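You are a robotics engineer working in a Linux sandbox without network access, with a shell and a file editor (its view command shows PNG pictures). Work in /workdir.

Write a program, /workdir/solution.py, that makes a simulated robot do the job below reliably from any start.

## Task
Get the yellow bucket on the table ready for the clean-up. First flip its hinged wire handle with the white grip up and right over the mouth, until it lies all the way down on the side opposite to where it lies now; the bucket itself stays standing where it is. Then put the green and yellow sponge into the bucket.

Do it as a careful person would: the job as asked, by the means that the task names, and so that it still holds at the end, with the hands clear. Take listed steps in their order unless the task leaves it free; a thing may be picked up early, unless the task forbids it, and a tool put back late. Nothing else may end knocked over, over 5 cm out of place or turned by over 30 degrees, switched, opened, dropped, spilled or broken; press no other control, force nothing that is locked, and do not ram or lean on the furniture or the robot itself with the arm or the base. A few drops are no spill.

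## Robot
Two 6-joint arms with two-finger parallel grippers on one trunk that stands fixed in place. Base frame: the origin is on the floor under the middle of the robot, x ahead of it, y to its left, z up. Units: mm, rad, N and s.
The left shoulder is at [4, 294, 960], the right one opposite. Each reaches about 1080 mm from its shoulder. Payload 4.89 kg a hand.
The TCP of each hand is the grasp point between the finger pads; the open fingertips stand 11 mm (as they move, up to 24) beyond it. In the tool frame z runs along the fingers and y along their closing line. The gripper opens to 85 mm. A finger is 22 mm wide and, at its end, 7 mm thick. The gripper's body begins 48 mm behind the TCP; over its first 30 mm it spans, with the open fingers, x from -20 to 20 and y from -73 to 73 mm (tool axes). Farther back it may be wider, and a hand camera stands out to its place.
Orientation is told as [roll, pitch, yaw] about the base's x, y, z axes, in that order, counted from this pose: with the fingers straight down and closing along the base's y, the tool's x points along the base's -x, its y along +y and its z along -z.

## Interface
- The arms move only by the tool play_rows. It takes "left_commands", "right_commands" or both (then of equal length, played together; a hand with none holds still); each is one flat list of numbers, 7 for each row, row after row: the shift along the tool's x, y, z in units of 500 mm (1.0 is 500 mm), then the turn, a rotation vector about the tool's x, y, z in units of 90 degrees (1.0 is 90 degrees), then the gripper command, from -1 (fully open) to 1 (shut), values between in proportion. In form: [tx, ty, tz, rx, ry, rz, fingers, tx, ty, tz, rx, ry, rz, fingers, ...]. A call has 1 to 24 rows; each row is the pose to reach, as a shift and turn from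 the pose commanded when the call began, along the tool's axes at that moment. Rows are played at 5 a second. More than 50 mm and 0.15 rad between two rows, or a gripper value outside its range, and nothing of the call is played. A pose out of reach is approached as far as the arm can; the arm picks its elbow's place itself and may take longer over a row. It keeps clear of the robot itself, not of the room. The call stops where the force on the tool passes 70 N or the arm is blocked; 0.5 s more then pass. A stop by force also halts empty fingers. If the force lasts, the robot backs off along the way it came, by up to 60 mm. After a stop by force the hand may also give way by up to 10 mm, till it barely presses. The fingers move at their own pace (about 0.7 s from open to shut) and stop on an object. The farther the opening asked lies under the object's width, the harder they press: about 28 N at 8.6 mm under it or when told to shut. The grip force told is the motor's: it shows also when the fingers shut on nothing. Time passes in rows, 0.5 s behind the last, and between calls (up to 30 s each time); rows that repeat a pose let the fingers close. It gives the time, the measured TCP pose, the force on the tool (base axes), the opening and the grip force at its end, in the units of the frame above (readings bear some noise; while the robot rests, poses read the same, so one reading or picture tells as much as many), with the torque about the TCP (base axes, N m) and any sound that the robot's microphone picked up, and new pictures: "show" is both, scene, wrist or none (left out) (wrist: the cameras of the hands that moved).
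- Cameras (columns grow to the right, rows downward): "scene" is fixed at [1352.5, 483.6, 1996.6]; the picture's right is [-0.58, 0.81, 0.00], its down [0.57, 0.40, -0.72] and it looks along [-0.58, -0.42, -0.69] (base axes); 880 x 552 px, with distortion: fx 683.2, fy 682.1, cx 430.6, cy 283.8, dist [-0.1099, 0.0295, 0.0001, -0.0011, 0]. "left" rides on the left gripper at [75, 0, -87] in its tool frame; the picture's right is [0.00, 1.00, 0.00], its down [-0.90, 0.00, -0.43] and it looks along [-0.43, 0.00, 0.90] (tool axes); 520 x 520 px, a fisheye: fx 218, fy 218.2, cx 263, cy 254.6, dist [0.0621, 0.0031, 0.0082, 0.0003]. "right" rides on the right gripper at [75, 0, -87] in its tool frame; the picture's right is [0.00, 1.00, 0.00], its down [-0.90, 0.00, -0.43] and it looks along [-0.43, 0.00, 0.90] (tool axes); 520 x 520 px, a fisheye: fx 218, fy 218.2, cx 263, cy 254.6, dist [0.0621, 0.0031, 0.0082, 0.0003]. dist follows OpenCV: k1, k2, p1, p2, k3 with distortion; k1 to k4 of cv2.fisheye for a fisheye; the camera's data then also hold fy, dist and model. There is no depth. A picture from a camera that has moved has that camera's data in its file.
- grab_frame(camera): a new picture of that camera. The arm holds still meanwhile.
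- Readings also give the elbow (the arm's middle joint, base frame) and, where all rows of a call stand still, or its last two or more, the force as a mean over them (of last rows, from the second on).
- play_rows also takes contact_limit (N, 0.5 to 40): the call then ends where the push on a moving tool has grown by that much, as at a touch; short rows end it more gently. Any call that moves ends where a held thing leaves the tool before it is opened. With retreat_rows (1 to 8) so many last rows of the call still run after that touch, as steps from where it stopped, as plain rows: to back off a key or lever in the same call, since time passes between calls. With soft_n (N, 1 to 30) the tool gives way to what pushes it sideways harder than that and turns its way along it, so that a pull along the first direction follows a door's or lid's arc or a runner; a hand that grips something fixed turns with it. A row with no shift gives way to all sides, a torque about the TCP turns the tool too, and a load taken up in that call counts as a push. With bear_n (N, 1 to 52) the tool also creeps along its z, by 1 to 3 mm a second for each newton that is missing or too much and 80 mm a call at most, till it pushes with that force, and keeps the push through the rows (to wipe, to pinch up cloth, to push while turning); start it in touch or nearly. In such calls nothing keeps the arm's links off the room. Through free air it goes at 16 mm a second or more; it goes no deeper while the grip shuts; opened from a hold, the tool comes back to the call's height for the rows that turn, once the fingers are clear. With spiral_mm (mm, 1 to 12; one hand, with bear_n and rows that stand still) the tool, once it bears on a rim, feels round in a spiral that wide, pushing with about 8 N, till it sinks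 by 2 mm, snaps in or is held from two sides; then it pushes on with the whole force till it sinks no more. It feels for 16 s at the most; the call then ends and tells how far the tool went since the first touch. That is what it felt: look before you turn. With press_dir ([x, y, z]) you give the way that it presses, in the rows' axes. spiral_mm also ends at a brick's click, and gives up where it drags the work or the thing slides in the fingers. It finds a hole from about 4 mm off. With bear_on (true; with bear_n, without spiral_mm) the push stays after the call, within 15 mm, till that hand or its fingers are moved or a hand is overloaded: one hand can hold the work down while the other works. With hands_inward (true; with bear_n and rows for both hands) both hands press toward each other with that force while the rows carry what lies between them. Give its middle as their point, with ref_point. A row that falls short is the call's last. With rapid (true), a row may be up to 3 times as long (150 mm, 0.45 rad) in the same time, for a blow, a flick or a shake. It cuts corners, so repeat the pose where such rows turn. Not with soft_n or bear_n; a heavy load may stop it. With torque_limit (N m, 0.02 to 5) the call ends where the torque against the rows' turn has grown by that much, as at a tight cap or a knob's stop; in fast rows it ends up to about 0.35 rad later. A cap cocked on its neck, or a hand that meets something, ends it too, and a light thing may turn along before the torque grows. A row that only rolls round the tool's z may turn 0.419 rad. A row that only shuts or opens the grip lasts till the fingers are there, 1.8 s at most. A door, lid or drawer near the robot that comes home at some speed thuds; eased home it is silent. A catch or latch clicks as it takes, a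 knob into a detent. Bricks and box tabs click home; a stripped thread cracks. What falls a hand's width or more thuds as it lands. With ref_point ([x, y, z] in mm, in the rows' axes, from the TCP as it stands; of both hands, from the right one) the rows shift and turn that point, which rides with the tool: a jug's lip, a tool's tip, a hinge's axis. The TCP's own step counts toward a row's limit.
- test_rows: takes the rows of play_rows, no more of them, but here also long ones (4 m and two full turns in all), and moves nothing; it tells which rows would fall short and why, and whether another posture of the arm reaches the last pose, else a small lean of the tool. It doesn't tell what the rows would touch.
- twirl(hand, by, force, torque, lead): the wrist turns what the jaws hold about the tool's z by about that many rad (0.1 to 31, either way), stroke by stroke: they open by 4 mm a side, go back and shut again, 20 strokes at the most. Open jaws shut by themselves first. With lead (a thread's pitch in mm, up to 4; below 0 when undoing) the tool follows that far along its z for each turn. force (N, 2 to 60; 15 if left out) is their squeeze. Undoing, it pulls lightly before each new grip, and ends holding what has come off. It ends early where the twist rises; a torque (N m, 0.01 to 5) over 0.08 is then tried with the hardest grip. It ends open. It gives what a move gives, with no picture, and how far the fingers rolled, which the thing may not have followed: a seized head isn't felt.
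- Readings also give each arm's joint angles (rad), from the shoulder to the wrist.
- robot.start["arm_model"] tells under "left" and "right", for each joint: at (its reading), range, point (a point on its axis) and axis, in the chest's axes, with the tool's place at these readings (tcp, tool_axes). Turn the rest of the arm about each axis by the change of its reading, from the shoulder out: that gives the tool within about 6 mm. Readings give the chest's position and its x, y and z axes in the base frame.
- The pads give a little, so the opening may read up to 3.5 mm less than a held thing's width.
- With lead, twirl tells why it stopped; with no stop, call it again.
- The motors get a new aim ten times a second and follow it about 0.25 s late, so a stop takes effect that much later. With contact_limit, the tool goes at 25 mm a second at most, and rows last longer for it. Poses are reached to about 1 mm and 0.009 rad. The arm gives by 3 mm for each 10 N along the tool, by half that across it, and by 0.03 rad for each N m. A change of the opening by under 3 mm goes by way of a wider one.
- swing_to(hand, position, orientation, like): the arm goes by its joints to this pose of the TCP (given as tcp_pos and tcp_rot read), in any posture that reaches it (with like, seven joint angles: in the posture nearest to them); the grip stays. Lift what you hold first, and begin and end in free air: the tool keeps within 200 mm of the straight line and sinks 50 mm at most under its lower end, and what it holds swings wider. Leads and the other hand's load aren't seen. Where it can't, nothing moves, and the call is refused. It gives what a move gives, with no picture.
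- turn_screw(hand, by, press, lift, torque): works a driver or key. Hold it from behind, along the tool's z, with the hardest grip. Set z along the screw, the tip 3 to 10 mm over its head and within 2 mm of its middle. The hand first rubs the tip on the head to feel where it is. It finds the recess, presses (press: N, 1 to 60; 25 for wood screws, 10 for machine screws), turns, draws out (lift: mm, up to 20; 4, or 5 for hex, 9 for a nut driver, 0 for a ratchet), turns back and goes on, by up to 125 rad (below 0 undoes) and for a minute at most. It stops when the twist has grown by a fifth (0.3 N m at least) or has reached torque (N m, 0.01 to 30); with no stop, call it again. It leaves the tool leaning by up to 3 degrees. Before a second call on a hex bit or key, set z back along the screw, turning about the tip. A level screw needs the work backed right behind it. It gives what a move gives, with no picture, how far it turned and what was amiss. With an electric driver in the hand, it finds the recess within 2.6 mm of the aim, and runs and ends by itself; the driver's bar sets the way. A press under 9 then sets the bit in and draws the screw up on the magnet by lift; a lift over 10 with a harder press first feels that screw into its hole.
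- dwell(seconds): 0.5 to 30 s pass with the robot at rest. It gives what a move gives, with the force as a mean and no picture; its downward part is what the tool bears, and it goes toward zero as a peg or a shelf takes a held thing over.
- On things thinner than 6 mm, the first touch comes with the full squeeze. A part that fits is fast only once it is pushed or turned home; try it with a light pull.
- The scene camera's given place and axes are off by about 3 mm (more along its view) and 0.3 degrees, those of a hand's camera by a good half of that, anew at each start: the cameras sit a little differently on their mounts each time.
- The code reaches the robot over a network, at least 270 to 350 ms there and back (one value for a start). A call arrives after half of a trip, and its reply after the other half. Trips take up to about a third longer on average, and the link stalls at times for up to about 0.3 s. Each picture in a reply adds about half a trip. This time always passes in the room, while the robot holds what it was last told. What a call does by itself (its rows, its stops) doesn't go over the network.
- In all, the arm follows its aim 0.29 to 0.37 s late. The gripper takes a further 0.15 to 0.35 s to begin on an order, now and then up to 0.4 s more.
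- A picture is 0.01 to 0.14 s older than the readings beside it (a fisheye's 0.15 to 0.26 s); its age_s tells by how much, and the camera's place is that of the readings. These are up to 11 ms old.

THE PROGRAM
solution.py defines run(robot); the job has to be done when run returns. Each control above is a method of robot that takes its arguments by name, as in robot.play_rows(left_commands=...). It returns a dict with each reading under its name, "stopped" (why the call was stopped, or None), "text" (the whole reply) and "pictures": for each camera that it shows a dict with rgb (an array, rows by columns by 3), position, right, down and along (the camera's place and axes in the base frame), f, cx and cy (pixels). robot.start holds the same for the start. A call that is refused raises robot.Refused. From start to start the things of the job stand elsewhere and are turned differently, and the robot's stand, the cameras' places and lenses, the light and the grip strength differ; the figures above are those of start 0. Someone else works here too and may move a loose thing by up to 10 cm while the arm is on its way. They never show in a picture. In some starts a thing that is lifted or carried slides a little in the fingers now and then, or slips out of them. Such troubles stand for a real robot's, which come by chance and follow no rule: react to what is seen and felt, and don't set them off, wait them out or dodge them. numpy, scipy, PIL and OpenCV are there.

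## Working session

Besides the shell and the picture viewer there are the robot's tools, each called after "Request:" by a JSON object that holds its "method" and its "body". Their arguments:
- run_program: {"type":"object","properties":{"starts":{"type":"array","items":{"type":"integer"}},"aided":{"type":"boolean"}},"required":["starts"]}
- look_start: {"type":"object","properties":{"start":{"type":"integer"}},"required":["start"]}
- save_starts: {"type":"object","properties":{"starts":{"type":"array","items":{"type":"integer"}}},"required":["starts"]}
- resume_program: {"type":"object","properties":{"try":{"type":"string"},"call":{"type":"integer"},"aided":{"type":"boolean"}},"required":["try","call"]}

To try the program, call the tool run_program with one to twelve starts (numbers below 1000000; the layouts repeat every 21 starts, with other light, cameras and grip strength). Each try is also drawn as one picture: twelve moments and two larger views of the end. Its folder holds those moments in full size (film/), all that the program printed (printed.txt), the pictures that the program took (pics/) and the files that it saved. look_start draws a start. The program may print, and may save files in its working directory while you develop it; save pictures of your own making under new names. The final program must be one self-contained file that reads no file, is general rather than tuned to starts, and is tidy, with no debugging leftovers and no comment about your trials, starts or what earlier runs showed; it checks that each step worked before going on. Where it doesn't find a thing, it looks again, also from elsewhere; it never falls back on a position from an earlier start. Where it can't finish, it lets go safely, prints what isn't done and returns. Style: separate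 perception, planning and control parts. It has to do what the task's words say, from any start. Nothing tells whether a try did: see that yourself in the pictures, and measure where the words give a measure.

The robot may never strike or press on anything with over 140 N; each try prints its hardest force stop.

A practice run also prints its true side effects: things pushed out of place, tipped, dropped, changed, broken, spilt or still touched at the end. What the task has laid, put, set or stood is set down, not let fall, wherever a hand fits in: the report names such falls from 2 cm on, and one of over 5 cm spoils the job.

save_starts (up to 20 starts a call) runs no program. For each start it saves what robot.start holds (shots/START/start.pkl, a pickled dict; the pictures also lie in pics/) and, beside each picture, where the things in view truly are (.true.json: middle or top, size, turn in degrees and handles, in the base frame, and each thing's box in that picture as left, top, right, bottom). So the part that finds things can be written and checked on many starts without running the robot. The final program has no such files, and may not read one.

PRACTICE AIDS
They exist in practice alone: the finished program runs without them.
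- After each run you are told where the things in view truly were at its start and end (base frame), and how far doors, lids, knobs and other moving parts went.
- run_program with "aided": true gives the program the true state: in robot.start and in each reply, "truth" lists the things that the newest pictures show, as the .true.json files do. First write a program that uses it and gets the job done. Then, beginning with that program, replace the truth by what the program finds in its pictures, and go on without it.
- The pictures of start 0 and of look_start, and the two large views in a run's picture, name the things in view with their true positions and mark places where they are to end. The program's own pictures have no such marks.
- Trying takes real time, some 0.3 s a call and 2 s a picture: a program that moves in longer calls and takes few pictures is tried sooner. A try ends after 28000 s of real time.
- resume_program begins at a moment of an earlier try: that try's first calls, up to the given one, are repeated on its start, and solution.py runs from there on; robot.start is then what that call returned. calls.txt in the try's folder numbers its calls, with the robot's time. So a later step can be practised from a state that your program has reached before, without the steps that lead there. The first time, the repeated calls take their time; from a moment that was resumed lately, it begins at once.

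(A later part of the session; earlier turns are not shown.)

```bash
cd /workdir; cat dev/p0_head.py dev/p1_shapes.py dev/p2_percept.py
```

```text
"""Flip the yellow bucket's handle to its other side, then put the sponge into the bucket.

Parts: shapes of the things, perception, planning, control, and the job that joins them.
Lengths are in mm and angles in rad, in the robot's base frame unless a name says otherwise.
"""
import itertools
from dataclasses import dataclass, replace

import cv2
import numpy as np
from scipy.ndimage import gaussian_filter1d, map_coordinates
from scipy.optimize import least_squares
from scipy.spatial.transform import Rotation

UP = np.array([0.0, 0.0, 1.0])
SIDES = ("left", "right")


class Trouble(Exception):
    """A step cannot be finished."""


# ----------------------------------------------------------------------------- geometry

def dot(a, b):
    return np.einsum("...i,...i->...", a, b)


def norm(v):
    return np.sqrt(dot(v, v))


def unit(v):
    return v / norm(v)[..., None]


def wrap(angle):
    return (angle + np.pi) % (2 * np.pi) - np.pi


def level(angle):
    """The horizontal unit vector with this bearing."""
    return np.stack([np.cos(angle), np.sin(angle), np.zeros_like(angle)], -1)


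def bearing(v):
    return np.arctan2(v[..., 1], v[..., 0])


def frame(z, x):
    """The rotation matrix with this z axis whose x axis is as near as can be to x."""
    z, x = np.broadcast_arrays(unit(z), x)
    x = unit(x - dot(x, z)[..., None] * z)
    return np.stack([x, np.cross(z, x), z], -1)


def carry(position, axes, points):
    """Points (..., n, 3) given in a frame, in the base frame."""
    return position[..., None, :] + points @ np.swapaxes(axes, -1, -2)


def segment_distance(points, a, b):
    span = b - a
    share = np.clip(dot(points - a, span) / (dot(span, span) + 1e-9), 0, 1)
    return norm(points - a - share[..., None] * span)


def grid(*values):
    """All combinations of the values, as one flat array for each of them."""
    return [v.ravel() for v in np.meshgrid(*values, indexing="ij")]


# ----------------------------------------------------------------------------- shapes

RIM_RADIUS, SPOUT_BULGE, SPOUT_SPREAD = 140.0, 9.2, np.radians(15.5)
RIM_RINGS, WALL_RINGS = ((137.0, 0.0), (RIM_RADIUS, -8.0)), ((132.0, -12.0), (103.0, -262.0))  # radius, height
BUCKET_HEIGHT, BUCKET_DEPTH, FLOOR_RADIUS = 265.0, 260.0, 101.0
HINGE_DROP, HANDLE_RADIUS, HANDLE_STOP = 20.0, 146.5, np.radians(93.0)
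GRIP_HALF, GRIP_RADIUS = 44.0, 10.0
SPONGE_SIZE, GREEN_LAYER = np.array([92.0, 62.0, 32.0]), 8.0
RESTING_FACES = Rotation.from_rotvec(np.pi / 2 * np.array([[0, 0, 0], [2, 0, 0], [1, 0, 0], [0, 1, 0]])).as_matrix()
MAX_GAP, PAD_HALF, PAD_THICKNESS = 85.0, 11.0, 7.0
CAMERA_PLACE, CAMERA_TILT = np.array([75.0, 0.0, -87.0]), np.arcsin(0.43)


def spout_bulge(off_spout):
    """How far the rim stands out of its circle at this angle from the spout."""
    return SPOUT_BULGE * np.exp(-(wrap(off_spout) / SPOUT_SPREAD) ** 2)


def wall_tables():
    """Look-up tables: the distance from the bucket's round section by radius and height,
    and how far spout and hinge lugs stand out of it by the cosine of the angle from the spout."""
    strokes = (((0, -263), (101, -263), 3), ((102, -262), (129, -12), 3),
               ((129, -52), (133, -10), 4), ((131, -5), (135, -7), 5))
    cells = np.stack(np.meshgrid(np.arange(400), np.arange(-400, 300), indexing="ij"), -1)
    section = np.min([segment_distance(cells, np.array(a), np.array(b)) - half for a, b, half in strokes], 0)
    cosine = np.linspace(-1, 1, 1001)
    return section, spout_bulge(np.arccos(cosine)) + 6 * np.exp(-(cosine / 0.15) ** 2)


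SECTION, BULGES = wall_tables()


@dataclass(frozen=True)
class Bucket:
    """An upright bucket. The handle's angle counts from upright, positive away from the spout."""
    top: np.ndarray
    spout: float

    @property
    def hinge(self):
        return self.top - HINGE_DROP * UP

    @property
    def table_z(self):
        return self.top[2] - BUCKET_HEIGHT

    @property
    def floor_z(self):
        return self.top[2] - BUCKET_DEPTH

    def handle_axes(self, angle, end=1):
        """The handle's frame: x along the hinge (one way or the other), y from the hinge to the grip."""
        angle = np.asarray(angle, float)[..., None]
        out = np.cos(angle) * UP - np.sin(angle) * level(self.spout)
        along = np.broadcast_to(end * level(self.spout - np.pi / 2), out.shape)
        return np.stack([along, out, np.cross(along, out)], -1)

    def distance(self, points):
        """Distance of points from the bucket's wall and floor, inside or outside."""
        d = points - self.top
        radius, height = np.sqrt(d[..., 0] ** 2 + d[..., 1] ** 2) + 1e-6, d[..., 2]
        cosine = d @ level(self.spout) / radius
        radius = radius - BULGES[((cosine + 1) * 500 + 0.5).astype(int)] * np.clip(1 + height / 60, 0, 1)
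        return SECTION[np.clip(radius + 0.5, 0, 399).astype(int), np.clip(height + 400.5, 0, 699).astype(int)]

    def handle_distance(self, points, angle):
        return distance_to_handle((points - self.hinge) @ self.handle_axes(angle))


def distance_to_handle(points):
    """Distance from the grip and the wire of points given in the handle's frame."""
    end = np.array([GRIP_HALF - 4, 0.0, 0.0])
    middle = np.array([0.0, HANDLE_RADIUS, 0.0])
    grip = segment_distance(points, middle - end, middle + end) - GRIP_RADIUS
    x, y, z = np.moveaxis(points, -1, 0)
    wire = np.hypot(np.hypot(np.hypot(x, np.maximum(y, 0)) - HANDLE_RADIUS, z), np.minimum(y, 0)) - 3
    return np.minimum(grip, wire)


@dataclass(frozen=True)
class Sponge:
    """The sponge's middle and its axes: along its length, along its width, out of its green face."""
    middle: np.ndarray
    axes: np.ndarray

    @property
    def upright_axis(self):
        return int(np.argmax(abs(self.axes[2])))

    def corners(self):
        signs = np.array(list(itertools.product((-0.5, 0.5), repeat=3)))
        return carry(self.middle, self.axes, signs * SPONGE_SIZE)

    def moved(self, position, axes):
        """This sponge, given in a frame, in the base frame."""
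        return Sponge(position + axes @ self.middle, axes @ self.axes)

    def relative_to(self, position, axes):
        return Sponge((self.middle - position) @ axes, axes.T @ self.axes)


def fingertip(gap):
    """How far the fingertips stand beyond the TCP."""
    return 24.0 - 13.0 * (gap / MAX_GAP) ** 2.5


PAD_BALLS = 24


def hand_balls(gap):
    """Balls (x, y, z, radius in the tool's frame) that fill the hand; the pads' come first."""
    tip, pad = fingertip(gap), gap / 2 + PAD_THICKNESS / 2
    pads = [(x, y, tip - back, PAD_THICKNESS / 2)
            for y in (-pad, pad) for x in (-8, 0, 8) for back in (3, 12, 22, 33)]
    links = [(0, s * y, tip - back, radius) for s in (-1, 1) for y, back, radius in (
        (pad + 7, 42, 14), (pad + 18, 46, 13), (pad / 2 + 37, 68, 15), (pad / 4 + 48, 90, 16))]
    body = [(0, -20, -68, 22), (0, 20, -68, 22), (0, 0, -120, 44), (0, 0, -160, 42), (0, 0, -200, 42),
            (-40, 0, -96, 27), (52, 0, -106, 12), (80, 0, -94, 22)]
    return np.array(pads + links + body, float)


# ----------------------------------------------------------------------------- perception

def white_balanced(rgb):
    """The picture, smoothed a little and scaled so that its near-grey parts are grey."""
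    colours = cv2.GaussianBlur(rgb.astype(np.float32), (0, 0), 0.7) + 2
    low, high = colours.min(-1), colours.max(-1)
    greys = colours[(low > 50) & (high < 245) & (low > 0.72 * high)]
    if len(greys) < 2000:
        return colours
    return colours / np.median(greys / greys.mean(-1, keepdims=True), 0)


class View:
    """One picture with its camera: where it is yellow, where green, and where nothing is in the way."""
    FINGERTIP_ROW, LENS_RADIUS = 22, 250  # px from the centre of a hand camera's picture

    def __init__(self, picture):
        self.eye = np.array(picture["position"], float)
        self.axes = np.array([picture["right"], picture["down"], picture["along"]], float)
        self.focal = np.array([picture["f"], picture["fy"]], float)
        self.centre = np.array([picture["cx"], picture["cy"]], float)
        self.dist = np.array(picture["dist"], float)
        self.fisheye = picture["model"] == "fisheye"
        colours = white_balanced(picture["rgb"])
        self.hue, self.saturation, self.value = cv2.split(cv2.cvtColor(colours / 255, cv2.COLOR_RGB2HSV))
        self.yellow = (self.hue > 40.3) & (self.hue < 75) & (self.saturation > 0.34) & (self.value > 0.12)
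        self.green = (self.hue >= 75) & (self.hue < 175) & (self.saturation > 0.22) & (self.value > 0.07)
        self.tint = colours[..., 1] - colours[..., 2]
        self.clear = np.ones_like(self.yellow)
        if self.fisheye:
            rows, columns = np.indices(self.hue.shape) - self.centre[::-1, None, None]
            in_lens = np.hypot(rows, columns) < self.LENS_RADIUS
            self.clear = in_lens & ((rows < self.FINGERTIP_ROW) | self.yellow | self.green)

    def project(self, points):
        x, y, z = np.moveaxis((points - self.eye) @ self.axes.T, -1, 0)
        k = self.dist
        if self.fisheye:
            radius = np.hypot(x, y) + 1e-9
            angle = np.arctan2(radius, z)
            scale = angle * np.polyval([*k[3::-1], 1], np.minimum(angle ** 2, 2)) / radius
            flat = x * scale, y * scale
        else:
            x, y = x / np.maximum(z, 1), y / np.maximum(z, 1)
            square = x * x + y * y
            scale = np.polyval([k[4], k[1], k[0], 1], np.minimum(square, 1)) + 2 * (k[2] * y + k[3] * x)
            flat = x * scale + k[3] * square, y * scale + k[2] * square
        return np.stack(flat, -1) * self.focal + self.centre

    def rays(self, pixels):
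        flat = (np.asarray(pixels, float).reshape(-1, 1, 2) - self.centre) / self.focal
        undistort = cv2.fisheye.undistortPoints if self.fisheye else cv2.undistortPoints
        flat = undistort(flat, np.eye(3), self.dist).reshape(-1, 2)
        return unit(np.c_[flat, np.ones(len(flat))] @ self.axes)

    def pixel_size(self, points):
        return norm(points - self.eye) / self.focal[0]

    def sample(self, points, *images):
        """The images' values where a table of points is seen; nothing outside the picture."""
        pixels = self.project(points).astype(np.float32)
        return [cv2.remap(image.astype(np.float32, copy=False), pixels, None, cv2.INTER_LINEAR) for image in images]


def blobs(mask, least_area):
    """Centroids and areas of a mask's patches, the largest first."""
    solid = cv2.morphologyEx(mask.astype(np.uint8), cv2.MORPH_OPEN, np.ones((3, 3), np.uint8))
    _, _, stats, centroids = cv2.connectedComponentsWithStats(solid)
    areas = stats[:, cv2.CC_STAT_AREA]
    return [(centroids[k], areas[k]) for k in 1 + np.argsort(-areas[1:]) if areas[k] >= least_area]


def bucket_outline(eye, bucket):
    """Points on the bucket's silhouette as seen from the eye, and their outward normals."""
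    angles = np.linspace(-np.pi, np.pi, 144, endpoint=False)
    around = level(angles + bucket.spout)
    rim = [(radius + spout_bulge(angles))[:, None] * around + z * UP for radius, z in RIM_RINGS]
    wall = [radius * around + z * UP for radius, z in np.linspace(*WALL_RINGS, 4)]
    outlines, hulls = [], []
    for piece in (rim, wall):
        cloud = np.concatenate(piece) + bucket.top - eye
        ahead = unit(bucket.top - eye + [0, 0, np.clip(eye[2] - bucket.top[2], piece[-1][0, 2], piece[0][0, 2])])
        plane = frame(ahead, np.array([0.3, 0.5, 0.1]))

        def flatten(points, plane=plane):
            local = points @ plane
            return (1000 * local[:, :2] / np.maximum(local[:, 2:], 1)).astype(np.float32)

        corners = cloud[cv2.convexHull(flatten(cloud), returnPoints=False)[:, 0]]
        corners = np.vstack([corners, corners[:1]])
        lengths = np.r_[0, np.cumsum(norm(np.diff(corners, axis=0)))]
        points = np.stack([np.interp(np.arange(0, lengths[-1], 4), lengths, c) for c in corners.T], -1)
        normals = unit(np.cross(np.roll(points, -1, 0) - np.roll(points, 1, 0), points))
        outlines.append((points, normals))
        hulls.append((flatten, flatten(corners)))
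    kept = []
    for (points, normals), (flatten, hull) in zip(outlines, hulls[::-1]):
        outside = [cv2.pointPolygonTest(hull, p, False) < 0 for p in flatten(points).tolist()]
        kept.append((points[outside] + eye, normals[outside]))
    return [np.concatenate(part) for part in zip(*kept)]


def edge_offsets(view, points, normals, reach):
    """How many px along each normal the yellow ends: inf where it doesn't within reach, nan where hidden."""
    steps = np.arange(-reach - 2, reach + 2.1, 0.25)
    probes = points[:, None] + np.outer(view.pixel_size(points), steps)[..., None] * normals[:, None]
    tint, yellow, clear = view.sample(probes, view.tint, view.yellow, view.clear)
    ends = (yellow[:, :-16] > 0.5) & (yellow[:, 16:] < 0.5) & (clear[:, 16:] > 0.99)
    steps = steps[8:-8]
    strength = ends * (tint[:, 5:-11] - tint[:, 11:-5]) * np.exp(-(steps / reach) ** 2)
    offsets = np.where(strength.max(1) > 0, steps[strength.argmax(1)], np.inf)
    return np.where(clear[:, len(steps) // 2 + 16] > 0.99, offsets, np.nan)


def fit_bucket(view, bucket, reaches, turning=False):
    """The bucket moved so that its outline follows the picture's, and the share of the outline that does."""
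    for reach in reaches:
        points, normals = bucket_outline(view.eye, bucket)
        offsets = edge_offsets(view, points, normals, reach)
        found = np.isfinite(offsets)
        sweep = turning * dot(normals, np.cross(UP, points - bucket.top)) / RIM_RADIUS
        effects = (np.c_[normals, sweep] / view.pixel_size(points)[:, None])[found]
        step = np.zeros(4)
        for scale in np.geomspace(reach, max(reach / 6, 0.7), 6):
            weighted = effects.T / (1 + ((offsets[found] - effects @ step) / scale) ** 2) ** 2
            step = np.linalg.solve(weighted @ effects + 0.03 * np.eye(4), weighted @ offsets[found])
        bucket = Bucket(bucket.top + step[:3], wrap(bucket.spout + step[3] / RIM_RADIUS))
    misses = (offsets[found] - effects @ step) / np.maximum(1, 1.2 / view.pixel_size(points[found]))
    return bucket, np.exp(-(misses / 1.5) ** 2).sum() / max(np.count_nonzero(~np.isnan(offsets)), 80)


def find_bucket(view):
    """The bucket, with its spout in any direction, from a view of most of it; or None."""
    fits = []
    for centroid, area in blobs(view.yellow, 1200)[:2]:
        distance = view.focal[0] * np.sqrt(2 * RIM_RADIUS * BUCKET_HEIGHT / area)
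        for stretch in (0.75, 0.9, 1.05):
            top = view.eye + stretch * distance * view.rays(centroid)[0] + 0.35 * BUCKET_HEIGHT * UP
            fits.append(fit_bucket(view, Bucket(top, 0.0), (40, 30, 20, 12, 6, 4)))
    bucket, support = max(fits, key=lambda fit: fit[1], default=(None, 0))
    return bucket if support > 0.45 else None


def find_spout(view, bucket):
    """The bucket turned so that its spout fits a view from above; None if no one way fits best."""
    fits = [fit_bucket(view, replace(bucket, spout=spout), (7, 5, 4), turning=True)
            for spout in np.radians(np.arange(0, 360, 15))]
    best, support = max(fits, key=lambda fit: fit[1])
    rival = max(other for fit, other in fits if abs(wrap(fit.spout - best.spout)) > 0.4)
    return best if support > max(0.65, rival + 0.04) else None


def stands_still(view, bucket):
    """Whether the view shows the bucket where it is thought to be."""
    fit, support = fit_bucket(view, bucket, (8, 5, 4))
    return support > 0.55 and norm(fit.top - bucket.top) < 9
```

```bash
cd /workdir; cat dev/p2b_handle.py dev/p2c_sponge.py dev/p3a_arm.py dev/p3b_flip.py
```

```text
HANDLE_ANGLES = np.linspace(-HANDLE_STOP, HANDLE_STOP, 63)


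def wire_votes(view, bucket):
    """For each of HANDLE_ANGLES, the places where the wire shows against yellow less those where it is missing."""
    bucket, support = fit_bucket(view, bucket, (10, 6, 4))
    if support < 0.55:
        return np.zeros(len(HANDLE_ANGLES))
    around = np.radians(np.arange(12, 169, 2.0))
    axes = bucket.handle_axes(HANDLE_ANGLES)
    points = carry(bucket.hinge, axes, HANDLE_RADIUS * level(around)).reshape(-1, 3)
    tangents = carry(np.zeros(3), axes, level(around + np.pi / 2)).reshape(-1, 3)
    sight = unit(view.eye - points)
    in_sight = (bucket.distance(points[:, None] + np.arange(6, 330, 3)[:, None] * sight[:, None]) > 1).all(1)
    half_width = np.tile(np.where(abs(np.cos(around)) < GRIP_HALF / HANDLE_RADIUS, GRIP_RADIUS, 3.0), len(axes))
    steps = np.outer(half_width + 2 + 2.5 * view.pixel_size(points), np.linspace(-1.5, 1.5, 31))
    probes = points[:, None] + steps[..., None] * unit(np.cross(tangents, sight))[:, None]
    saturation, yellow = view.sample(probes, view.saturation, view.yellow)
    flanks = np.minimum((saturation * yellow)[:, :11].max(1), (saturation * yellow)[:, -11:].max(1))
    dip = flanks - saturation[:, 11:-11].min(1)
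    shows = in_sight & (flanks > 0.5) & (dip > 0.22)
    missing = in_sight & (yellow[:, 5:-5].min(1) > 0.5) & (dip < 0.13)
    return (shows.astype(int) - missing).reshape(len(axes), -1).sum(1)


def handle_angle(votes):
    """The handle's angle by these votes, or None if they are too few to tell."""
    best = votes.argmax()
    if votes[best] < 10:
        return None
    stop = np.sign(HANDLE_ANGLES[best]) * HANDLE_STOP
    lies_down = abs(HANDLE_ANGLES[best] - stop) < 0.12 and np.interp(stop, HANDLE_ANGLES, votes) > 0.6 * votes[best]
    return stop if lies_down else HANDLE_ANGLES[best]


def silhouette(view, points, margin):
    """The mask of the convex patch that points cover in the picture, widened by some px."""
    hull = cv2.convexHull(view.project(points).round().clip(-5000, 5000).astype(np.int32))
    mask = cv2.fillConvexPoly(np.zeros(view.yellow.shape, np.uint8), hull, 1)
    return cv2.dilate(mask, np.ones((2 * margin + 1,) * 2, np.uint8)) > 0


def ring(centre, radius):
    return centre + radius * level(np.linspace(-np.pi, np.pi, 48))


def paint_sponges(eye, rays, middles, axes):
    """For each pose of the sponge, the rays that meet its yellow and those that meet its green."""
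    origin = np.einsum("pi,pij->jp", eye - middles, axes)[..., None].astype(np.float32)
    direction = (np.moveaxis(axes, -1, 0) @ rays.T + 1e-9).astype(np.float32)
    to_middle, half = -origin / direction, np.float32(SPONGE_SIZE / 2)[:, None, None] / abs(direction)
    near, far = (to_middle - half).max(0), (to_middle + half).min(0)
    green = origin[2] + near * direction[2] > SPONGE_SIZE[2] / 2 - GREEN_LAYER
    return (near < far) & ~green, (near < far) & green


def resting(x, y, yaw, face, table_z):
    """Middles and axes of sponges that lie on the table, each on one of RESTING_FACES."""
    axes = frame(UP, level(yaw)) @ RESTING_FACES[face]
    return np.stack([x, y, table_z + abs(axes[:, 2]) @ SPONGE_SIZE / 2], -1), axes


def fit_sponge(view, patch, known, table_z):
    """The resting sponge that best explains a patch of the picture, and how well (0 to 1)."""
    rows, columns = np.nonzero(patch)
    spread = np.sqrt(len(rows))
    stride, margin = max(1, int(spread / 32)), int(0.4 * spread)
    u, v = grid(*[np.arange(max(c.min() - margin, 0), min(c.max() + margin, size), stride)
                  for c, size in zip((columns, rows), patch.shape[::-1])])
    rays, yellow, green = view.rays(np.c_[u, v]), (view.yellow & patch)[v, u], (view.green & patch)[v, u]
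    weights = np.where(known[v, u], 1.0, 0.3)
    sight = view.rays([columns.mean(), rows.mean()])[0]

    def match(*pose):
        as_yellow, as_green = paint_sponges(view.eye, rays, *resting(*pose, table_z))
        covered, seen = as_yellow | as_green, yellow | green
        agreeing = (covered & seen).sum(1) + (as_yellow & yellow | as_green & green).sum(1)
        return agreeing / (2 * (covered | seen) @ weights + 1)

    fits = []
    for face in range(len(RESTING_FACES)):
        height = table_z + abs(RESTING_FACES[face, 2]) @ SPONGE_SIZE / 2
        place = view.eye + sight * (height - view.eye[2]) / min(sight[2], -0.05)
        pose, moves = np.r_[place[:2], 0.0], np.outer(np.radians(np.arange(0, 360, 15)), [0, 0, 1])
        for step in (8, 8, 6, 4, 3, 2, 1.5, 1, 0.7, 0.5, 0):
            scores = match(*(pose + moves).T, np.full(len(moves), face))
            pose = pose + moves[scores.argmax()]
            moves = np.stack(grid(*[(0, -1, 1)] * 3), -1) * step * [1, 1, 0.02]
        middles, axes = resting(*pose[:, None], [face], table_z)
        fits.append((Sponge(middles[0], axes[0]), scores.max()))
    return max(fits, key=lambda fit: fit[1])


def find_sponge(view, bucket):
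    """The sponge where it rests on the table, or None."""
    outline = np.vstack([ring(bucket.top + z * UP, radius + 6) for radius, z in RIM_RINGS + WALL_RINGS])
    known = view.clear & (view.green | ~silhouette(view, outline, 3))
    coloured = ((view.green | view.yellow) & known).astype(np.uint8)
    solid = cv2.morphologyEx(coloured, cv2.MORPH_CLOSE, np.ones((3, 3), np.uint8))
    solid = cv2.morphologyEx(solid, cv2.MORPH_OPEN, np.ones((3, 3), np.uint8))
    count, labels, stats, centroids = cv2.connectedComponentsWithStats(solid)
    fits = []
    for k, sight in zip(range(1, count), view.rays(centroids)[1:]):
        place = view.eye + sight * (bucket.table_z + SPONGE_SIZE[2] - view.eye[2]) / min(sight[2], -0.05)
        area = stats[k, cv2.CC_STAT_AREA] * view.pixel_size(place) ** 2
        in_reach = place[0] > 150 and np.hypot(place[0], place[1]) < 1300
        if in_reach and 1200 < area < 30000 and stats[k, cv2.CC_STAT_AREA] > 150:
            fits.append(fit_sponge(view, labels == k, known, bucket.table_z))
    sponge, score = max(fits, key=lambda fit: fit[1], default=(None, 0))
    return sponge if score > 0.75 else None


def sponge_in_bucket(view, bucket):
    """Whether the sponge's green shows through the bucket's mouth, down by its floor."""
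    floor = bucket.top - BUCKET_DEPTH * UP
    low_part = np.vstack([ring(floor + z * UP, FLOOR_RADIUS) for z in (0, SPONGE_SIZE[0])])
    inside = silhouette(view, ring(bucket.top, FLOOR_RADIUS + 20), 0) & silhouette(view, low_part, 0)
    inside &= view.yellow | view.green
    if not (inside & view.yellow).any():
        return False
    hue, value = (np.median(image[inside & view.yellow]) for image in (view.hue, view.value))
    green = inside & (view.hue > hue + 14) & (view.value < 0.75 * value)
    return np.count_nonzero(green) * view.pixel_size(floor) ** 2 > 220


def bare_places(view, sponge, table_z):
    """Places at and round the sponge where the table is bare and well inside its edge."""
    here = np.r_[sponge.middle[:2], table_z]
    own = silhouette(view, sponge.corners(), 2)
    grey = view.clear & (view.saturation < 0.25)
    beside = silhouette(view, ring(here, 100), 0) & grey & ~own
    shade = view.value / (np.median(view.value[beside]) if beside.any() else np.inf)
    offsets = np.multiply.outer([0, 35, 70, 110, 160, 220, 280], level(np.radians(np.arange(0, 360, 20))))
    discs = here + offsets.reshape(-1, 1, 3) + np.vstack([ring(0, radius) for radius in (14, 31, 48, 65)])
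    bare, = view.sample(discs, own | grey & (shade > 0.55) & (shade < 1.7))
    bare = bare.mean(1).reshape(offsets.shape[:2])
    return np.unique(here + offsets[(bare > 0.93) & (np.minimum.accumulate(bare) > 0.5)], axis=0)
# ----------------------------------------------------------------------------- planning

class Arm:
    """Closed-form kinematics of one arm; the left one is the mirror image of the right one."""
    FOREARM_RADIUS, WRIST_RADIUS = 64.0, 54.0
    BEND_RANGE = (0.25, 2.57)  # between a straight wrist and the fingers meeting the forearm
    PARKED = np.array([-0.35, -0.2, 1.0, 0.8, np.pi / 2, 0.0])

    def __init__(self, start, side):
        model = start["arm_model"][side]
        points, axes = np.array(model["point"]), np.array(model["axis"])
        self.side = side
        self.mirror = np.array([1.0, np.sign(axes[0, 2]), 1.0])
        self.base = np.array(start["chest position"]) + points[0]
        self.low, self.high = np.delete(model["range"], 2, axis=0).T
        self.low[4], self.high[4] = self.BEND_RANGE
        self.low[2] = -np.inf  # a stretched elbow is told by the reach
        self.upper = norm(np.cross(points[3] - points[1], axes[1]))
        self.fore = norm(np.cross(points[4] - points[3], axes[1]))
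        self.offsets = np.abs((points[[1, 4, 5]] - points[0]) @ axes[1])
        self.wrist = abs((points[6] - points[5]) @ axes[5])
        self.tool = norm(np.cross(model["tcp"] - points[5], axes[5]))
        self.parked_twin = np.array([self.base, *self.chain(self.PARKED)[:2]]) * [1, -1, 1]

    def solve(self, position, axes):
        """Joint angles for tool poses, and how much reach is left there (below 0: out of reach)."""
        x, z = axes[..., 0] * self.mirror, axes[..., 2] * self.mirror
        d = (position - self.base) * self.mirror - self.tool * z
        pan = bearing(d) - np.arcsin(np.minimum(self.offsets[2] / np.hypot(d[..., 0], d[..., 1]), 1))
        ahead, across = level(pan), level(pan + np.pi / 2)
        bend = np.arccos(np.clip(dot(z, across), -1, 1))
        pitch = np.arctan2(-dot(z, ahead), -z[..., 2])
        link = np.cos(pitch)[..., None] * ahead - np.sin(pitch)[..., None] * UP
        a, b = dot(d - self.wrist * link, ahead), d[..., 2] - self.wrist * link[..., 2]
        cosine = (a * a + b * b - self.upper ** 2 - self.fore ** 2) / (2 * self.upper * self.fore)
        elbow = np.arccos(np.clip(cosine, -1, 1))
        lift = np.arctan2(a, b) - np.arctan2(self.fore * np.sin(elbow), self.upper + self.fore * np.cos(elbow))
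        middle = (self.low[3] + self.high[3]) / 2
        nod = wrap(lift + elbow - pitch - middle) + middle
        roll = np.arctan2(dot(x, np.cross(link, z)), -dot(x, link))
        return np.stack([pan, lift, elbow, nod, bend, roll], -1), self.upper + self.fore - np.hypot(a, b)

    def chain(self, joints):
        """Shoulder, elbow and the three wrist points, then the TCP's position and axes."""
        pan, lift, elbow, nod, bend, roll = np.moveaxis(np.asarray(joints)[..., None], -2, 0)
        ahead, across = level(pan[..., 0]), level(pan[..., 0] + np.pi / 2)

        def leaning(angle):
            return np.sin(angle) * ahead + np.cos(angle) * UP

        pitch = lift + elbow - nod
        link = leaning(pitch + np.pi / 2)
        z = np.cos(bend) * across - np.sin(bend) * leaning(pitch)
        x = np.sin(roll) * np.cross(link, z) - np.cos(roll) * link
        knee = self.upper * leaning(lift) + self.offsets[1] * across
        first = knee + self.fore * leaning(lift + elbow)
        second = first + (self.offsets[2] - self.offsets[1]) * across
        third = second + self.wrist * link
        points = [self.offsets[0] * across, knee, first, second, third, third + self.tool * z]
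        return (*[self.base + p * self.mirror for p in points], frame(z * self.mirror, x * self.mirror))

    def pose(self, joints):
        return self.chain(joints)[-2:]

    def balls(self, joints):
        """Middles and radii of balls that fill the arm from the elbow to the wrist."""
        _, knee, first, second, third, _, axes = self.chain(joints)
        forearm = [knee + (first - knee) * s for s in (0, 0.25, 0.5, 0.7, 0.85, 1)]
        wrist = [first + (second - first) * s for s in (-0.15, 0.33, 0.67, 1)]
        wrist += [second + (third - second) * s for s in (-0.15, 0.33, 0.67)]
        radii = [self.FOREARM_RADIUS] * len(forearm) + [self.WRIST_RADIUS] * len(wrist) + [46.0, 46.0]
        return np.stack(forearm + wrist + [third, third - 20 * axes[..., 2]], -2), np.array(radii)

    def freedom(self, joints):
        """The room (about mm) left to the joints' ends, from the hand's camera to the forearm,
        and from the wrist to the shoulder and upper arm of the other arm when that is parked."""
        _, knee, first, second, third, position, axes = self.chain(joints)
        ends = np.minimum(joints - self.low, self.high - joints).min(-1)
        camera = segment_distance(position + axes @ CAMERA_PLACE, knee, first)
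        twin = np.min([segment_distance(point, a, b) for point in (first, second, third)
                       for a, b in zip(self.parked_twin, self.parked_twin[1:])], 0)
        return np.min([200 * ends - 8, camera - 75, twin - 165], 0)


def shortfall(value, least, enough):
    """A cost that is endless under `least` and fades from 1 to nothing at `enough`."""
    return np.where(value < least, np.inf, np.clip((enough - value) / (enough - least), 0, 1) ** 2)


def hand_cost(position, axes, gap, bucket, caution=1):
    """How badly the hand at these poses crowds the bucket."""
    hand = hand_balls(gap)
    room = (bucket.distance(carry(position, axes, hand[:, :3])) - hand[:, 3]) / caution
    return shortfall(room[..., :PAD_BALLS].min(-1), 3, 8) + shortfall(room[..., PAD_BALLS:].min(-1), 6, 20)


def arm_cost(arm, position, axes, bucket):
    """Joint angles for tool poses, and how badly they strain the reach or crowd bucket and table."""
    joints, reach = arm.solve(position, axes)
    middles, radii = arm.balls(joints)
    to_bucket = (bucket.distance(middles) - radii).min(-1)
    to_table = (middles[..., 2] - radii).min(-1) - bucket.table_z
    return joints, (2 * shortfall(reach, 5, 50) + shortfall(arm.freedom(joints), 0, 30)
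                    + shortfall(to_bucket, 8, 40) + shortfall(to_table, 60, 130))


@dataclass
class Flip:
    """Tool poses with gaps: from the standoff into the fork's place, along the arc, and out again."""
    arm: Arm
    enter: list
    arc: list
    leave: list
    cost: float


class Fork:
    """The hand as a loose fork round one end of the grip.

    The lower finger carries the handle, and nothing is clamped. A stance is the fork's turn against
    the handle: inward (from along the grip to straight at it), roll (about the grip) and skew (about
    the radius). A loaded pad that slides toward the hinge would drag the light bucket, so the pad
    stays just outside the rim till the handle is nearly upright, and only then goes deeper.
    """
    GAP, STANDOFF, PLAY = 62.0, 55.0, 8.0
    CROWN = np.radians(42.0)  # within this of upright, either finger may have to bear the handle
    STANCES = [np.radians(np.arange(*r)) for r in ((-12, 85, 12), (-48, 49, 12), (-48, 49, 12))]
    PAD_CORNERS = np.array(list(itertools.product((-PAD_HALF, PAD_HALF), (-PAD_HALF, PAD_HALF), (0, PAD_THICKNESS))))

    def __init__(self, end, face, side):
        """Which end of the grip it takes, which way the camera faces, on which side the handle starts."""
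        self.end, self.face, self.side = end, face, side

    def on_handle(self, angle, stances):
        """The TCP's position and axes in the handle's frame."""
        inward, roll, skew = np.moveaxis(stances, -1, 0)
        turn = Rotation.from_euler("XYZ", np.stack([roll, skew, -inward], -1)).as_matrix()
        forward, sideways, closing = np.moveaxis(turn, -1, 0)
        deep = np.interp(self.side * angle, np.radians([-70, -40, 5, 25]), [0, 1, 1, 0])
        radius = (1 - deep) * (RIM_RADIUS + (4.5 if angle > 0 else 10)) + deep * (HANDLE_RADIUS - 11)
        x = np.full_like(inward, 8 * deep - GRIP_HALF + 8)
        places = []
        for finger in (-1, 1):
            outward = finger * closing
            corners = self.PAD_CORNERS @ np.stack([forward, sideways, outward], -2)
            y = (np.sqrt(radius ** 2 - (x[..., None] + corners[..., 0]) ** 2) - corners[..., 1]).max(-1)
            along_grip = np.minimum(outward[..., 0] * (x + GRIP_HALF - 2), -outward[..., 0] * PAD_HALF)
            z = (GRIP_RADIUS + self.PLAY - along_grip - outward[..., 1] * (y - HANDLE_RADIUS)) / outward[..., 2]
            places.append(np.stack([x, y, z], -1) - self.GAP / 2 * outward - (fingertip(self.GAP) - PAD_HALF) * forward)
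        lifting = np.interp(self.side * angle, np.radians([-45, 20]), [0, 1])
        share = lifting if self.end == self.side else 1 - lifting
        return (1 - share) * places[0] + share * places[1], frame(forward, self.face * sideways)

    def pose(self, bucket, angle, stances, back=0.0):
        position, axes = self.on_handle(angle, stances)
        handle = bucket.handle_axes(angle, self.end)
        return bucket.hinge + (position - back * axes[..., 2]) @ handle.T, handle @ axes

    def cost(self, bucket, angle, stances, back=0.0):
        """How badly stances fit the handle and the bucket, whichever arm takes them."""
        position, axes = self.on_handle(angle, stances)
        hand = hand_balls(self.GAP)
        room = distance_to_handle(carry(position - back * axes[..., 2], axes, hand[:, :3])) - hand[:, 3]
        slant = abs(stances[..., 1:])
        both_bear = (abs(angle) > self.CROWN) | (slant < np.radians([13, 25])).all(-1)
        return (shortfall(room.min(-1), 0, 5) + np.where(both_bear, 0.5 * dot(slant, slant), np.inf)
                + hand_cost(*self.pose(bucket, angle, stances, back), self.GAP, bucket))


def cheapest_tracks(costs, joints, shape):
    """Dynamic programming through stages of a grid, stepping to neighbours only.

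    Gives for each stage the least cost of ending at each cell, and the cell before it.
    """
    cells = np.stack(np.unravel_index(np.arange(np.prod(shape)), shape), -1)
    steps = np.array(list(itertools.product((-1, 0, 1), repeat=len(shape))))
    near = np.ravel_multi_index(np.moveaxis(cells[:, None] + steps, -1, 0), shape, mode="clip")
    totals, before = [costs[0]], [None]
    for stage in range(1, len(costs)):
        move = joints[stage][:, None] - joints[stage - 1][near]
        through = totals[-1][near] + np.where(abs(move).max(-1) < 0.7, dot(move, move), np.inf)
        totals.append(through.min(1) + costs[stage])
        before.append(near[np.arange(len(near)), through.argmin(1)])
    return totals, before


def backtrack(before, stage, cell):
    """The cells, from the first stage on, of the track that ends at this one."""
    track = [cell]
    for back in before[stage:0:-1]:
        track.insert(0, back[track[0]])
    return track


def plan_flips(arms, bucket, start, goal, forks=None):
    """Ways to lead the handle from one angle to another, best first.

    A way that has to leave the handle to swing the last of its path costs more than any whole one.
    """
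    angles = np.linspace(start, goal, max(2, int(round(abs(goal - start) / np.radians(12.4))) + 1))
    stances = np.stack(grid(*Fork.STANCES), -1)
    past_crown = [i for i, a in enumerate(angles) if i and a * np.sign(goal) > Fork.CROWN]
    flips = []
    for fork in forks or [Fork(end, face, np.sign(start - goal)) for end in (-1, 1) for face in (-1, 1)]:
        fits = [fork.cost(bucket, a, stances) for a in angles]
        for arm in arms:
            joints, strains = zip(*[arm_cost(arm, *fork.pose(bucket, a, stances), bucket) for a in angles])

            def passage(angle):
                return sum(fork.cost(bucket, angle, stances, back) / 2
                           + arm_cost(arm, *fork.pose(bucket, angle, stances, back), bucket)[1] / 2
                           for back in (0.3 * fork.STANDOFF, fork.STANDOFF))

            costs = np.array(fits) + np.array(strains)
            costs[0] = 2 * costs[0] + passage(start)
            totals, before = cheapest_tracks(costs, joints, [len(s) for s in Fork.STANCES])
            for last in reversed(past_crown):
                if not np.isfinite(totals[last].min()):
                    continue
                total = totals[last] + costs[last] + passage(angles[last])
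                if np.isfinite(total.min()):
                    track = backtrack(before, last, total.argmin())
                    cost = total.min() + 1000 * abs(goal - angles[last])
                    flips.append(trace_flip(arm, fork, bucket, angles[:last + 1], stances[track], cost))
                    break
    return sorted(flips, key=lambda flip: flip.cost)


def trace_flip(arm, fork, bucket, angles, stances, cost):
    """The poses of a flip, at three to a stage."""
    def waypoint(angle, stance, back=0.0):
        return (*fork.pose(bucket, angle, stance, back), fork.GAP)

    stages = np.arange(len(angles))
    fine = np.linspace(0, stages[-1], 3 * stages[-1] + 1)
    arc = [waypoint(np.interp(s, stages, angles), np.array([np.interp(s, stages, c) for c in stances.T]))
           for s in fine]
    backs = np.linspace(fork.STANDOFF, 0, 6)
    return Flip(arm, [waypoint(angles[0], stances[0], b) for b in backs], arc[1:],
                [waypoint(angles[-1], stances[-1], b) for b in backs[-2::-1]], cost)
```

```bash
cd /workdir; cat dev/p3c_route.py dev/p3d_sponge.py dev/p4_control.py
```

```text
@dataclass
class Surroundings:
    """What a travelling arm has to keep clear of; clutter is the height allowed for things on the table."""
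    bucket: Bucket
    handle_angles: list
    other_arm: tuple
    clutter: float


def body_balls(arm, joints, gap, load=None):
    """Middles and radii of the balls of arm, hand and the sponge held (given in the tool's frame)."""
    hand = hand_balls(gap)
    if load is not None:
        hand = np.vstack([hand, np.c_[load.corners(), np.full(8, 2.0)]])
    middles, radii = arm.balls(joints)
    return (np.concatenate([middles, carry(*arm.pose(joints), hand[:, :3])], -2),
            np.concatenate([radii, hand[:, 3]]))


def travel_room(arm, joints, gap, around, load=None):
    """For each posture, the least room that is left to each kind of obstacle."""
    middles, radii = body_balls(arm, joints, gap, load)
    bucket, (others, other_radii) = around.bucket, around.other_arm
    to_handle = np.min([bucket.handle_distance(middles, angle) for angle in around.handle_angles], 0)
    to_bucket = np.minimum(bucket.distance(middles), to_handle)
    to_clutter = middles[..., 2] - bucket.table_z - around.clutter
    to_mast = np.hypot(middles[..., 0] + 30, middles[..., 1]) - 130
    to_other = (norm(middles[..., None, :] - others) - other_radii).min(-1) - 20
    rooms = [(d - radii).min(-1) for d in (to_bucket, to_clutter, to_mast, to_other)]
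    return np.stack(rooms + [arm.freedom(joints) + 30], -1)


def joint_line(arm, a, b, pace):
    """Postures from a (left out) to b, so close that the tool steps `pace` mm at most."""
    shares = np.linspace(0, 1, 200)
    position, axes = arm.pose(a + np.outer(shares, b - a))
    turn = Rotation.from_matrix(np.swapaxes(axes[:-1], -1, -2) @ axes[1:]).magnitude()
    effort = np.maximum(norm(np.diff(position, axis=0)) / pace, turn / 0.12) + 1e-6
    effort = np.r_[0, np.cumsum(np.maximum(effort, abs(b - a).max() / 200 / 0.2))]
    marks = np.linspace(0, effort[-1], int(np.ceil(effort[-1])) + 1)[1:]
    return a + np.outer(np.interp(marks, effort, shares), b - a)


def raised_postures(arm, joints, bucket):
    """This posture and others above it; where the reach is short, the hand leans outward."""
    position, axes = arm.pose(joints)
    inward, aside = level(bearing(arm.base - position)), level(bearing(position - bucket.top))
    steps = [(up, 0, 0) for up in (60, 140, 210, 280, 350)] + [(60, 0, 70), (140, 0, 70)]
    steps += [(up, back, away) for up, back in ((120, 100), (250, 50), (250, 200), (400, 100), (400, 300))
              for away in (0, 70)]
    leaning = Rotation.from_rotvec(np.outer([0, 0.2, 0.4, 0.6], np.cross(UP, inward))).as_matrix() @ axes
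    postures = [joints]
    for shift in np.array(steps) @ [UP, inward, aside]:
        options, reach = arm.solve(position + shift, leaning)
        postures += list(options[reach > 10][:1])
    return postures


def plan_route(arm, start, goal, gap, around, load=None):
    """The poses of a clear way between two postures, by way of raised ones if need be; or None.

    A load keeps near the straight line between the ends, and so over the table.
    """
    room = travel_room(arm, np.array([start, goal]), gap, around, load)
    wanted = np.minimum(np.minimum(0.7 * room, room - 3), 30)

    def clear(line, least):
        in_range = ((line > arm.low - 0.03) & (line < arm.high + 0.03)).all()
        return in_range and (travel_room(arm, line, gap, around, load) >= least).all()

    exits = [q for q in raised_postures(arm, start, around.bucket) if clear(joint_line(arm, start, q, 15), wanted[0])]
    entries = [q for q in raised_postures(arm, goal, around.bucket) if clear(joint_line(arm, q, goal, 15), wanted[1])]
    ways = np.array([[start, a, b, goal] for a in exits for b in entries]).reshape(-1, 4, 6)
    costs = norm(np.diff(ways, axis=1)).sum(1)
    if load is not None:
        ground = arm.pose(ways)[0][..., :2]
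        costs += segment_distance(ground, ground[:, :1], ground[:, 3:]).max(1) / 30
    for way in ways[np.argsort(costs)]:
        if clear(joint_line(arm, way[1], way[2], 25), 30):
            lines = [joint_line(arm, a, b, 42) for a, b in zip(way, way[1:]) if norm(a - b) > 1e-6]
            return [(*arm.pose(q), gap) for line in lines for q in line]
    return None


def plan_looks(arms, bucket, target, radius, direction, rolls):
    """For each arm that has one, best first, a posture that shows a ball to the hand's camera.

    The fingers point at the ball, which keeps them out of its picture, from as near to `direction` as can be.
    """
    tilt, azimuth, distance, roll = grid(np.radians([1, 7, 14, 22, 30, 40, 52, 64, 76]),
                                         np.radians(np.arange(0, 360, 20)), np.array([2.0, 2.3, 2.8]), rolls)
    looks = []
    for arm in arms:
        ahead = bearing(target - arm.base)
        outward = np.sin(tilt)[:, None] * level(ahead + azimuth) + np.outer(np.cos(tilt), UP)
        axes = frame(-outward, np.cross(outward, level(ahead + np.pi / 2)))
        axes = axes @ Rotation.from_rotvec(np.outer(roll, UP)).as_matrix()
        position = target + (distance * radius)[:, None] * outward - axes @ CAMERA_PLACE
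        joints, cost = arm_cost(arm, position, axes, bucket)
        cost += hand_cost(position, axes, MAX_GAP, bucket, 6) + shortfall(position[:, 2] - bucket.table_z, 170, 200)
        cost += 6 * norm(outward - unit(direction)) + distance + 0.1 * abs(roll)
        if np.isfinite(cost.min()):
            looks.append((cost.min(), arm, joints[cost.argmin()]))
    return [look[1:] for look in sorted(looks, key=lambda look: look[0])]


HOVER_HEIGHT, SQUEEZE = 145.0, 0.58


def above(position, bucket):
    """The place over this one from which the fingers clear a sponge that stands on the table."""
    return position * [1, 1, 0] + (bucket.table_z + HOVER_HEIGHT) * UP


@dataclass
class Pick:
    """A grasp: the pose, the gap that squeezes the sponge, and the sponge in the tool's frame."""
    arm: Arm
    position: np.ndarray
    axes: np.ndarray
    gap: float
    load: Sponge
    cost: float

    def miss(self, sponge):
        """By what shift and turn a sponge lies off the one that this grasp is for; None if on another face."""
        meant = self.load.moved(self.position, self.axes)
        if meant.upright_axis != sponge.upright_axis:
            return None
        flat = (sponge.upright_axis + 1) % 3
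        turn = wrap(2 * (bearing(sponge.axes[:, flat]) - bearing(meant.axes[:, flat]))) / 2
        return sponge.middle - meant.middle, turn

    def fits(self, sponge, shift, turn):
        miss = None if sponge is None else self.miss(sponge)
        return miss is not None and norm(miss[0]) < shift and abs(miss[1]) < turn

    def adjusted(self, sponge):
        """The same grasp on a sponge that lies a little differently."""
        axes = Rotation.from_rotvec(self.miss(sponge)[1] * UP).as_matrix() @ self.axes
        return replace(self, position=sponge.middle - axes @ self.load.middle, axes=axes)


def table_work_cost(arm, position, axes, bucket):
    """How badly coming straight down to these tool poses strains the arm or crowds other things.

    A hand that leans is best laid back toward the robot, over the table's near edge.
    """
    path = np.linspace(position, above(position, bucket), 3)
    path_axes = np.broadcast_to(axes, (3, *axes.shape))
    cost = (arm_cost(arm, path, path_axes, bucket)[1] + 2 * hand_cost(path, path_axes, MAX_GAP, bucket, 2)).max(0)
    lean = axes[..., 2] * [1, 1, 0]
    return cost + norm(lean) - dot(lean, level(bearing(position)))


def plan_picks(arms, sponge, bucket):
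    """Grasps at an end of the sponge, best first: from above if it stands, else with the hand leaning back."""
    upright = sponge.upright_axis
    leans, across, along = ([0.0], 2, 1) if upright == 0 else (np.radians([45, 35, 25]), 3 - upright, 0)
    gap = SQUEEZE * SPONGE_SIZE[across]
    picks = []
    for arm, lean, sign in itertools.product(arms, leans, (-1, 1)):
        ahead = level(bearing(sign * sponge.axes[:, along]))
        axes = frame(np.sin(lean) * ahead - np.cos(lean) * UP, ahead)
        pad = sponge.middle + (SPONGE_SIZE[upright] / 2 - PAD_HALF) * UP
        if lean:
            pad = pad - (SPONGE_SIZE[along] / 2 - 20) * ahead
        position = pad - (fingertip(gap) - PAD_HALF) * axes[:, 2]
        cost = table_work_cost(arm, position[None], axes[None], bucket)[0] + 2 * abs(lean - leans[0])
        if np.isfinite(cost):
            picks.append(Pick(arm, position, axes, gap, sponge.relative_to(position, axes), cost))
    return sorted(picks, key=lambda pick: pick.cost)


def plan_standing(pick, place, bucket):
    """The tool pose that stands the sponge, held by this grasp, on its free end at a place; or None."""
    free_end = np.sign(pick.load.middle @ pick.load.axes[:, 0])
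    turns = np.radians(np.arange(0, 360, 15))
    stood = frame(level(turns), -free_end * UP)
    axes = stood @ pick.load.axes.T
    position = np.r_[place[:2], bucket.table_z + SPONGE_SIZE[0] / 2] - axes @ pick.load.middle
    roll = pick.arm.solve(position, axes)[0] - pick.arm.solve(pick.position, pick.axes)[0]
    cost = table_work_cost(pick.arm, position, axes, bucket) + 0.1 * norm(roll)
    return (position[cost.argmin()], axes[cost.argmin()]) if np.isfinite(cost.min()) else None


@dataclass
class Lowering:
    """Tool poses from over the bucket's mouth down to where the sponge is let go, and its height there."""
    arm: Arm
    poses: list
    height: float
    cost: float

    RELEASE_GAP = 48.0
    LOAD = Sponge((SPONGE_SIZE[0] / 2 - 2 * PAD_HALF + fingertip(SQUEEZE * SPONGE_SIZE[2])) * UP, np.eye(3)[[1, 2, 0]])


def plan_lowering(arm, bucket):
    """The way into the bucket that stands the sponge on its floor, or most nearly; None if there is none."""
    heights = [305, 270, 235, 200, 165, 130, 100, 75, 55, 40, 28, 18, 11, 5, 0]
    options = (np.radians(np.arange(-12, 61, 6)), np.arange(-96, 49, 12.0), np.arange(-24, 25, 12.0))
    pitch, forward, sideways = grid(*options)
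    d = bucket.top - arm.base
    ahead = level(bearing(d) - arm.mirror[1] * np.arcsin(arm.offsets[2] / np.hypot(d[0], d[1])))
    place = np.outer(forward, ahead) + np.outer(sideways, np.cross(UP, ahead))
    best = None
    for roll in np.radians([0, -60, 60, -120, 120, -160, 160]):
        axes = frame(np.outer(np.sin(pitch), ahead) - np.outer(np.cos(pitch), UP), -ahead)
        axes = axes @ Rotation.from_rotvec(roll * UP).as_matrix()
        corners = carry(place, axes, Lowering.LOAD.corners())
        lowest = corners[..., 2].min(-1)
        spread = np.hypot(corners[..., 0], corners[..., 1]).max(-1)
        tipping = abs((axes @ Lowering.LOAD.axes)[:, 2, 1:]) @ (SPONGE_SIZE[0] / SPONGE_SIZE[1:])
        positions = [bucket.top + place + np.outer(h - BUCKET_DEPTH - lowest, UP) for h in heights]
        joints, costs = zip(*[arm_cost(arm, p, axes, bucket) for p in positions])
        costs = [cost + hand_cost(p, axes, Lowering.RELEASE_GAP, bucket, 1.5)
                 + shortfall(FLOOR_RADIUS + h / 15 - spread, 8, 30) for cost, p, h in zip(costs, positions, heights)]
        totals, before = cheapest_tracks([c / 3 for c in costs], joints, [len(o) for o in options])
        for stage, height in enumerate(heights):
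            total = totals[stage] + costs[stage] + height / 4 + 4 * tipping ** 2
            if np.isfinite(total.min()) and (best is None or total.min() < best.cost):
                track = backtrack(before, stage, total.argmin())
                best = Lowering(arm, [(positions[s][c], axes[c]) for s, c in enumerate(track)], height, total.min())
    return best


def plan_sponge_moves(arms, sponge, bucket, bare):
    """Yields grasps, best first, each with its sequel: a Lowering, or the tool pose that stands the sponge up.

    The hand reaches the bucket's floor only with the sponge hanging lengthwise from it. So a sponge that
    lies is first stood on its end, best at a bare place, where an arm that gets into the bucket can take it.
    """
    lowerings = sorted(filter(None, (plan_lowering(arm, bucket) for arm in arms)), key=lambda way: way.cost)
    lowerings = [way for way in lowerings if way.height <= max(lowerings[0].height, 12)]
    if not lowerings:
        return
    for way in lowerings if sponge.upright_axis == 0 else []:
        over = way.arm.solve(*way.poses[0])[0]
        picks = plan_picks([way.arm], sponge, bucket)
        picks.sort(key=lambda pick: pick.cost + 0.2 * norm(way.arm.solve(pick.position, pick.axes)[0] - over))
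        yield from ((pick, way) for pick in picks)
    here = np.r_[sponge.middle[:2], bucket.table_z]
    places = np.vstack([bare, here])
    grasps = places + (SPONGE_SIZE[0] / 2 + Lowering.LOAD.middle[2]) * UP
    strain = np.min([table_work_cost(way.arm, grasps, frame(-UP, -places), bucket) + way.cost / 20
                     for way in lowerings], 0)
    costs = 4 * strain + np.r_[norm(bare - here) / 60, 2.5]
    picks = plan_picks(arms, sponge, bucket)
    for k, pick in itertools.product(np.argsort(costs)[:np.isfinite(costs).sum()], picks):
        pose = plan_standing(pick, places[k], bucket)
        if pose and plan_picks([way.arm for way in lowerings], pick.load.moved(*pose), bucket):
            yield pick, pose


# ----------------------------------------------------------------------------- control

def straight(start, goal, step):
    """Waypoints (position, axes, gap) on the line from one waypoint to another."""
    turn = Rotation.from_matrix(start[1].T @ goal[1]).as_rotvec()
    count = int(np.ceil(max(norm(goal[0] - start[0]) / step, norm(turn) / 0.12, 1)))
    return [(start[0] + s * (goal[0] - start[0]), start[1] @ Rotation.from_rotvec(s * turn).as_matrix(), goal[2])
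            for s in np.arange(1, count + 1) / count]


def take_view(robot, camera):
    return View(robot.grab_frame(camera=camera)["pictures"][camera])


class Hand:
    """Moves one hand through waypoints (position, axes, gap) and keeps its readings."""
    ROWS, LONGEST_STEP = 24, 48.0

    def __init__(self, robot, side):
        self.robot, self.side = robot, side
        self.arm = Arm(robot.start, side)
        self.reading = robot.start
        self.aim = (*self.pose, MAX_GAP)

    def read(self, name):
        return np.array(self.reading[f"{self.side}_{name}"], float)

    @property
    def pose(self):
        turn = Rotation.from_euler("xyz", self.read("tcp_rot")).as_matrix()
        return self.read("tcp_pos"), turn @ np.diag([-1.0, 1.0, -1.0])

    @property
    def joints(self):
        return self.arm.solve(*self.pose)[0]

    @property
    def holding(self):
        return self.read("finger_force") > 2

    def view(self):
        return take_view(self.robot, self.side)

    def rows(self, waypoints):
        position, axes, _ = self.aim
        rows = [np.r_[(p - position) @ axes / 500, Rotation.from_matrix(axes.T @ r).as_rotvec() / (np.pi / 2),
                      np.clip(1 - 2 * gap / MAX_GAP, -1, 1)] for p, r, gap in waypoints]
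        return {f"{self.side}_commands": np.concatenate(rows).tolist()}

    def follow(self, waypoints, **options):
        """Plays the waypoints. Gives None if the last was reached, else what went wrong."""
        steps = []
        for waypoint in waypoints:
            steps += straight(steps[-1] if steps else self.aim, waypoint, self.LONGEST_STEP)
        calls = -(-len(steps) // self.ROWS)
        for call in range(calls):
            part = steps[call * len(steps) // calls:(call + 1) * len(steps) // calls]
            try:
                self.reading = self.robot.play_rows(**self.rows(part), **options)
            except self.robot.Refused as refusal:
                return str(refusal)
            position, axes = self.pose
            astray = Rotation.from_matrix(axes.T @ part[-1][1]).magnitude()
            missed = norm(position - part[-1][0]) > 12 or astray > 0.06
            if self.reading["stopped"] or missed:
                self.aim = (position, axes, part[-1][2])
                return self.reading["stopped"] or "the arm fell short of its aim"
            self.aim = part[-1]
        return None

    def go(self, waypoints, **options):
        """Plays the waypoints and comes to rest at the last."""
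        failure = self.follow(waypoints + waypoints[-1:], **options)
        if failure:
            raise Trouble(f"{self.side} hand: {failure}")

    def shift(self, by):
        position, axes, gap = self.aim
        self.go(straight(self.aim, (position + by, axes, gap), 25))

    def rise_to(self, height):
        if height > self.aim[0][2] + 2:
            self.shift((height - self.aim[0][2]) * UP)

    def back_off(self, distance):
        self.shift(-distance * self.aim[1][:, 2])

    def set_gap(self, gap):
        self.go([(*self.aim[:2], gap)])

    def set_down(self, position, axes):
        """Lowers what is held to about this pose, till it is felt to bear. Gives whether it was."""
        gap = self.aim[2]
        self.go(straight(self.aim, (position + 30 * UP, axes, gap), 25))
        return self.follow([(position - 15 * UP, axes, gap)], contact_limit=3) is not None
```

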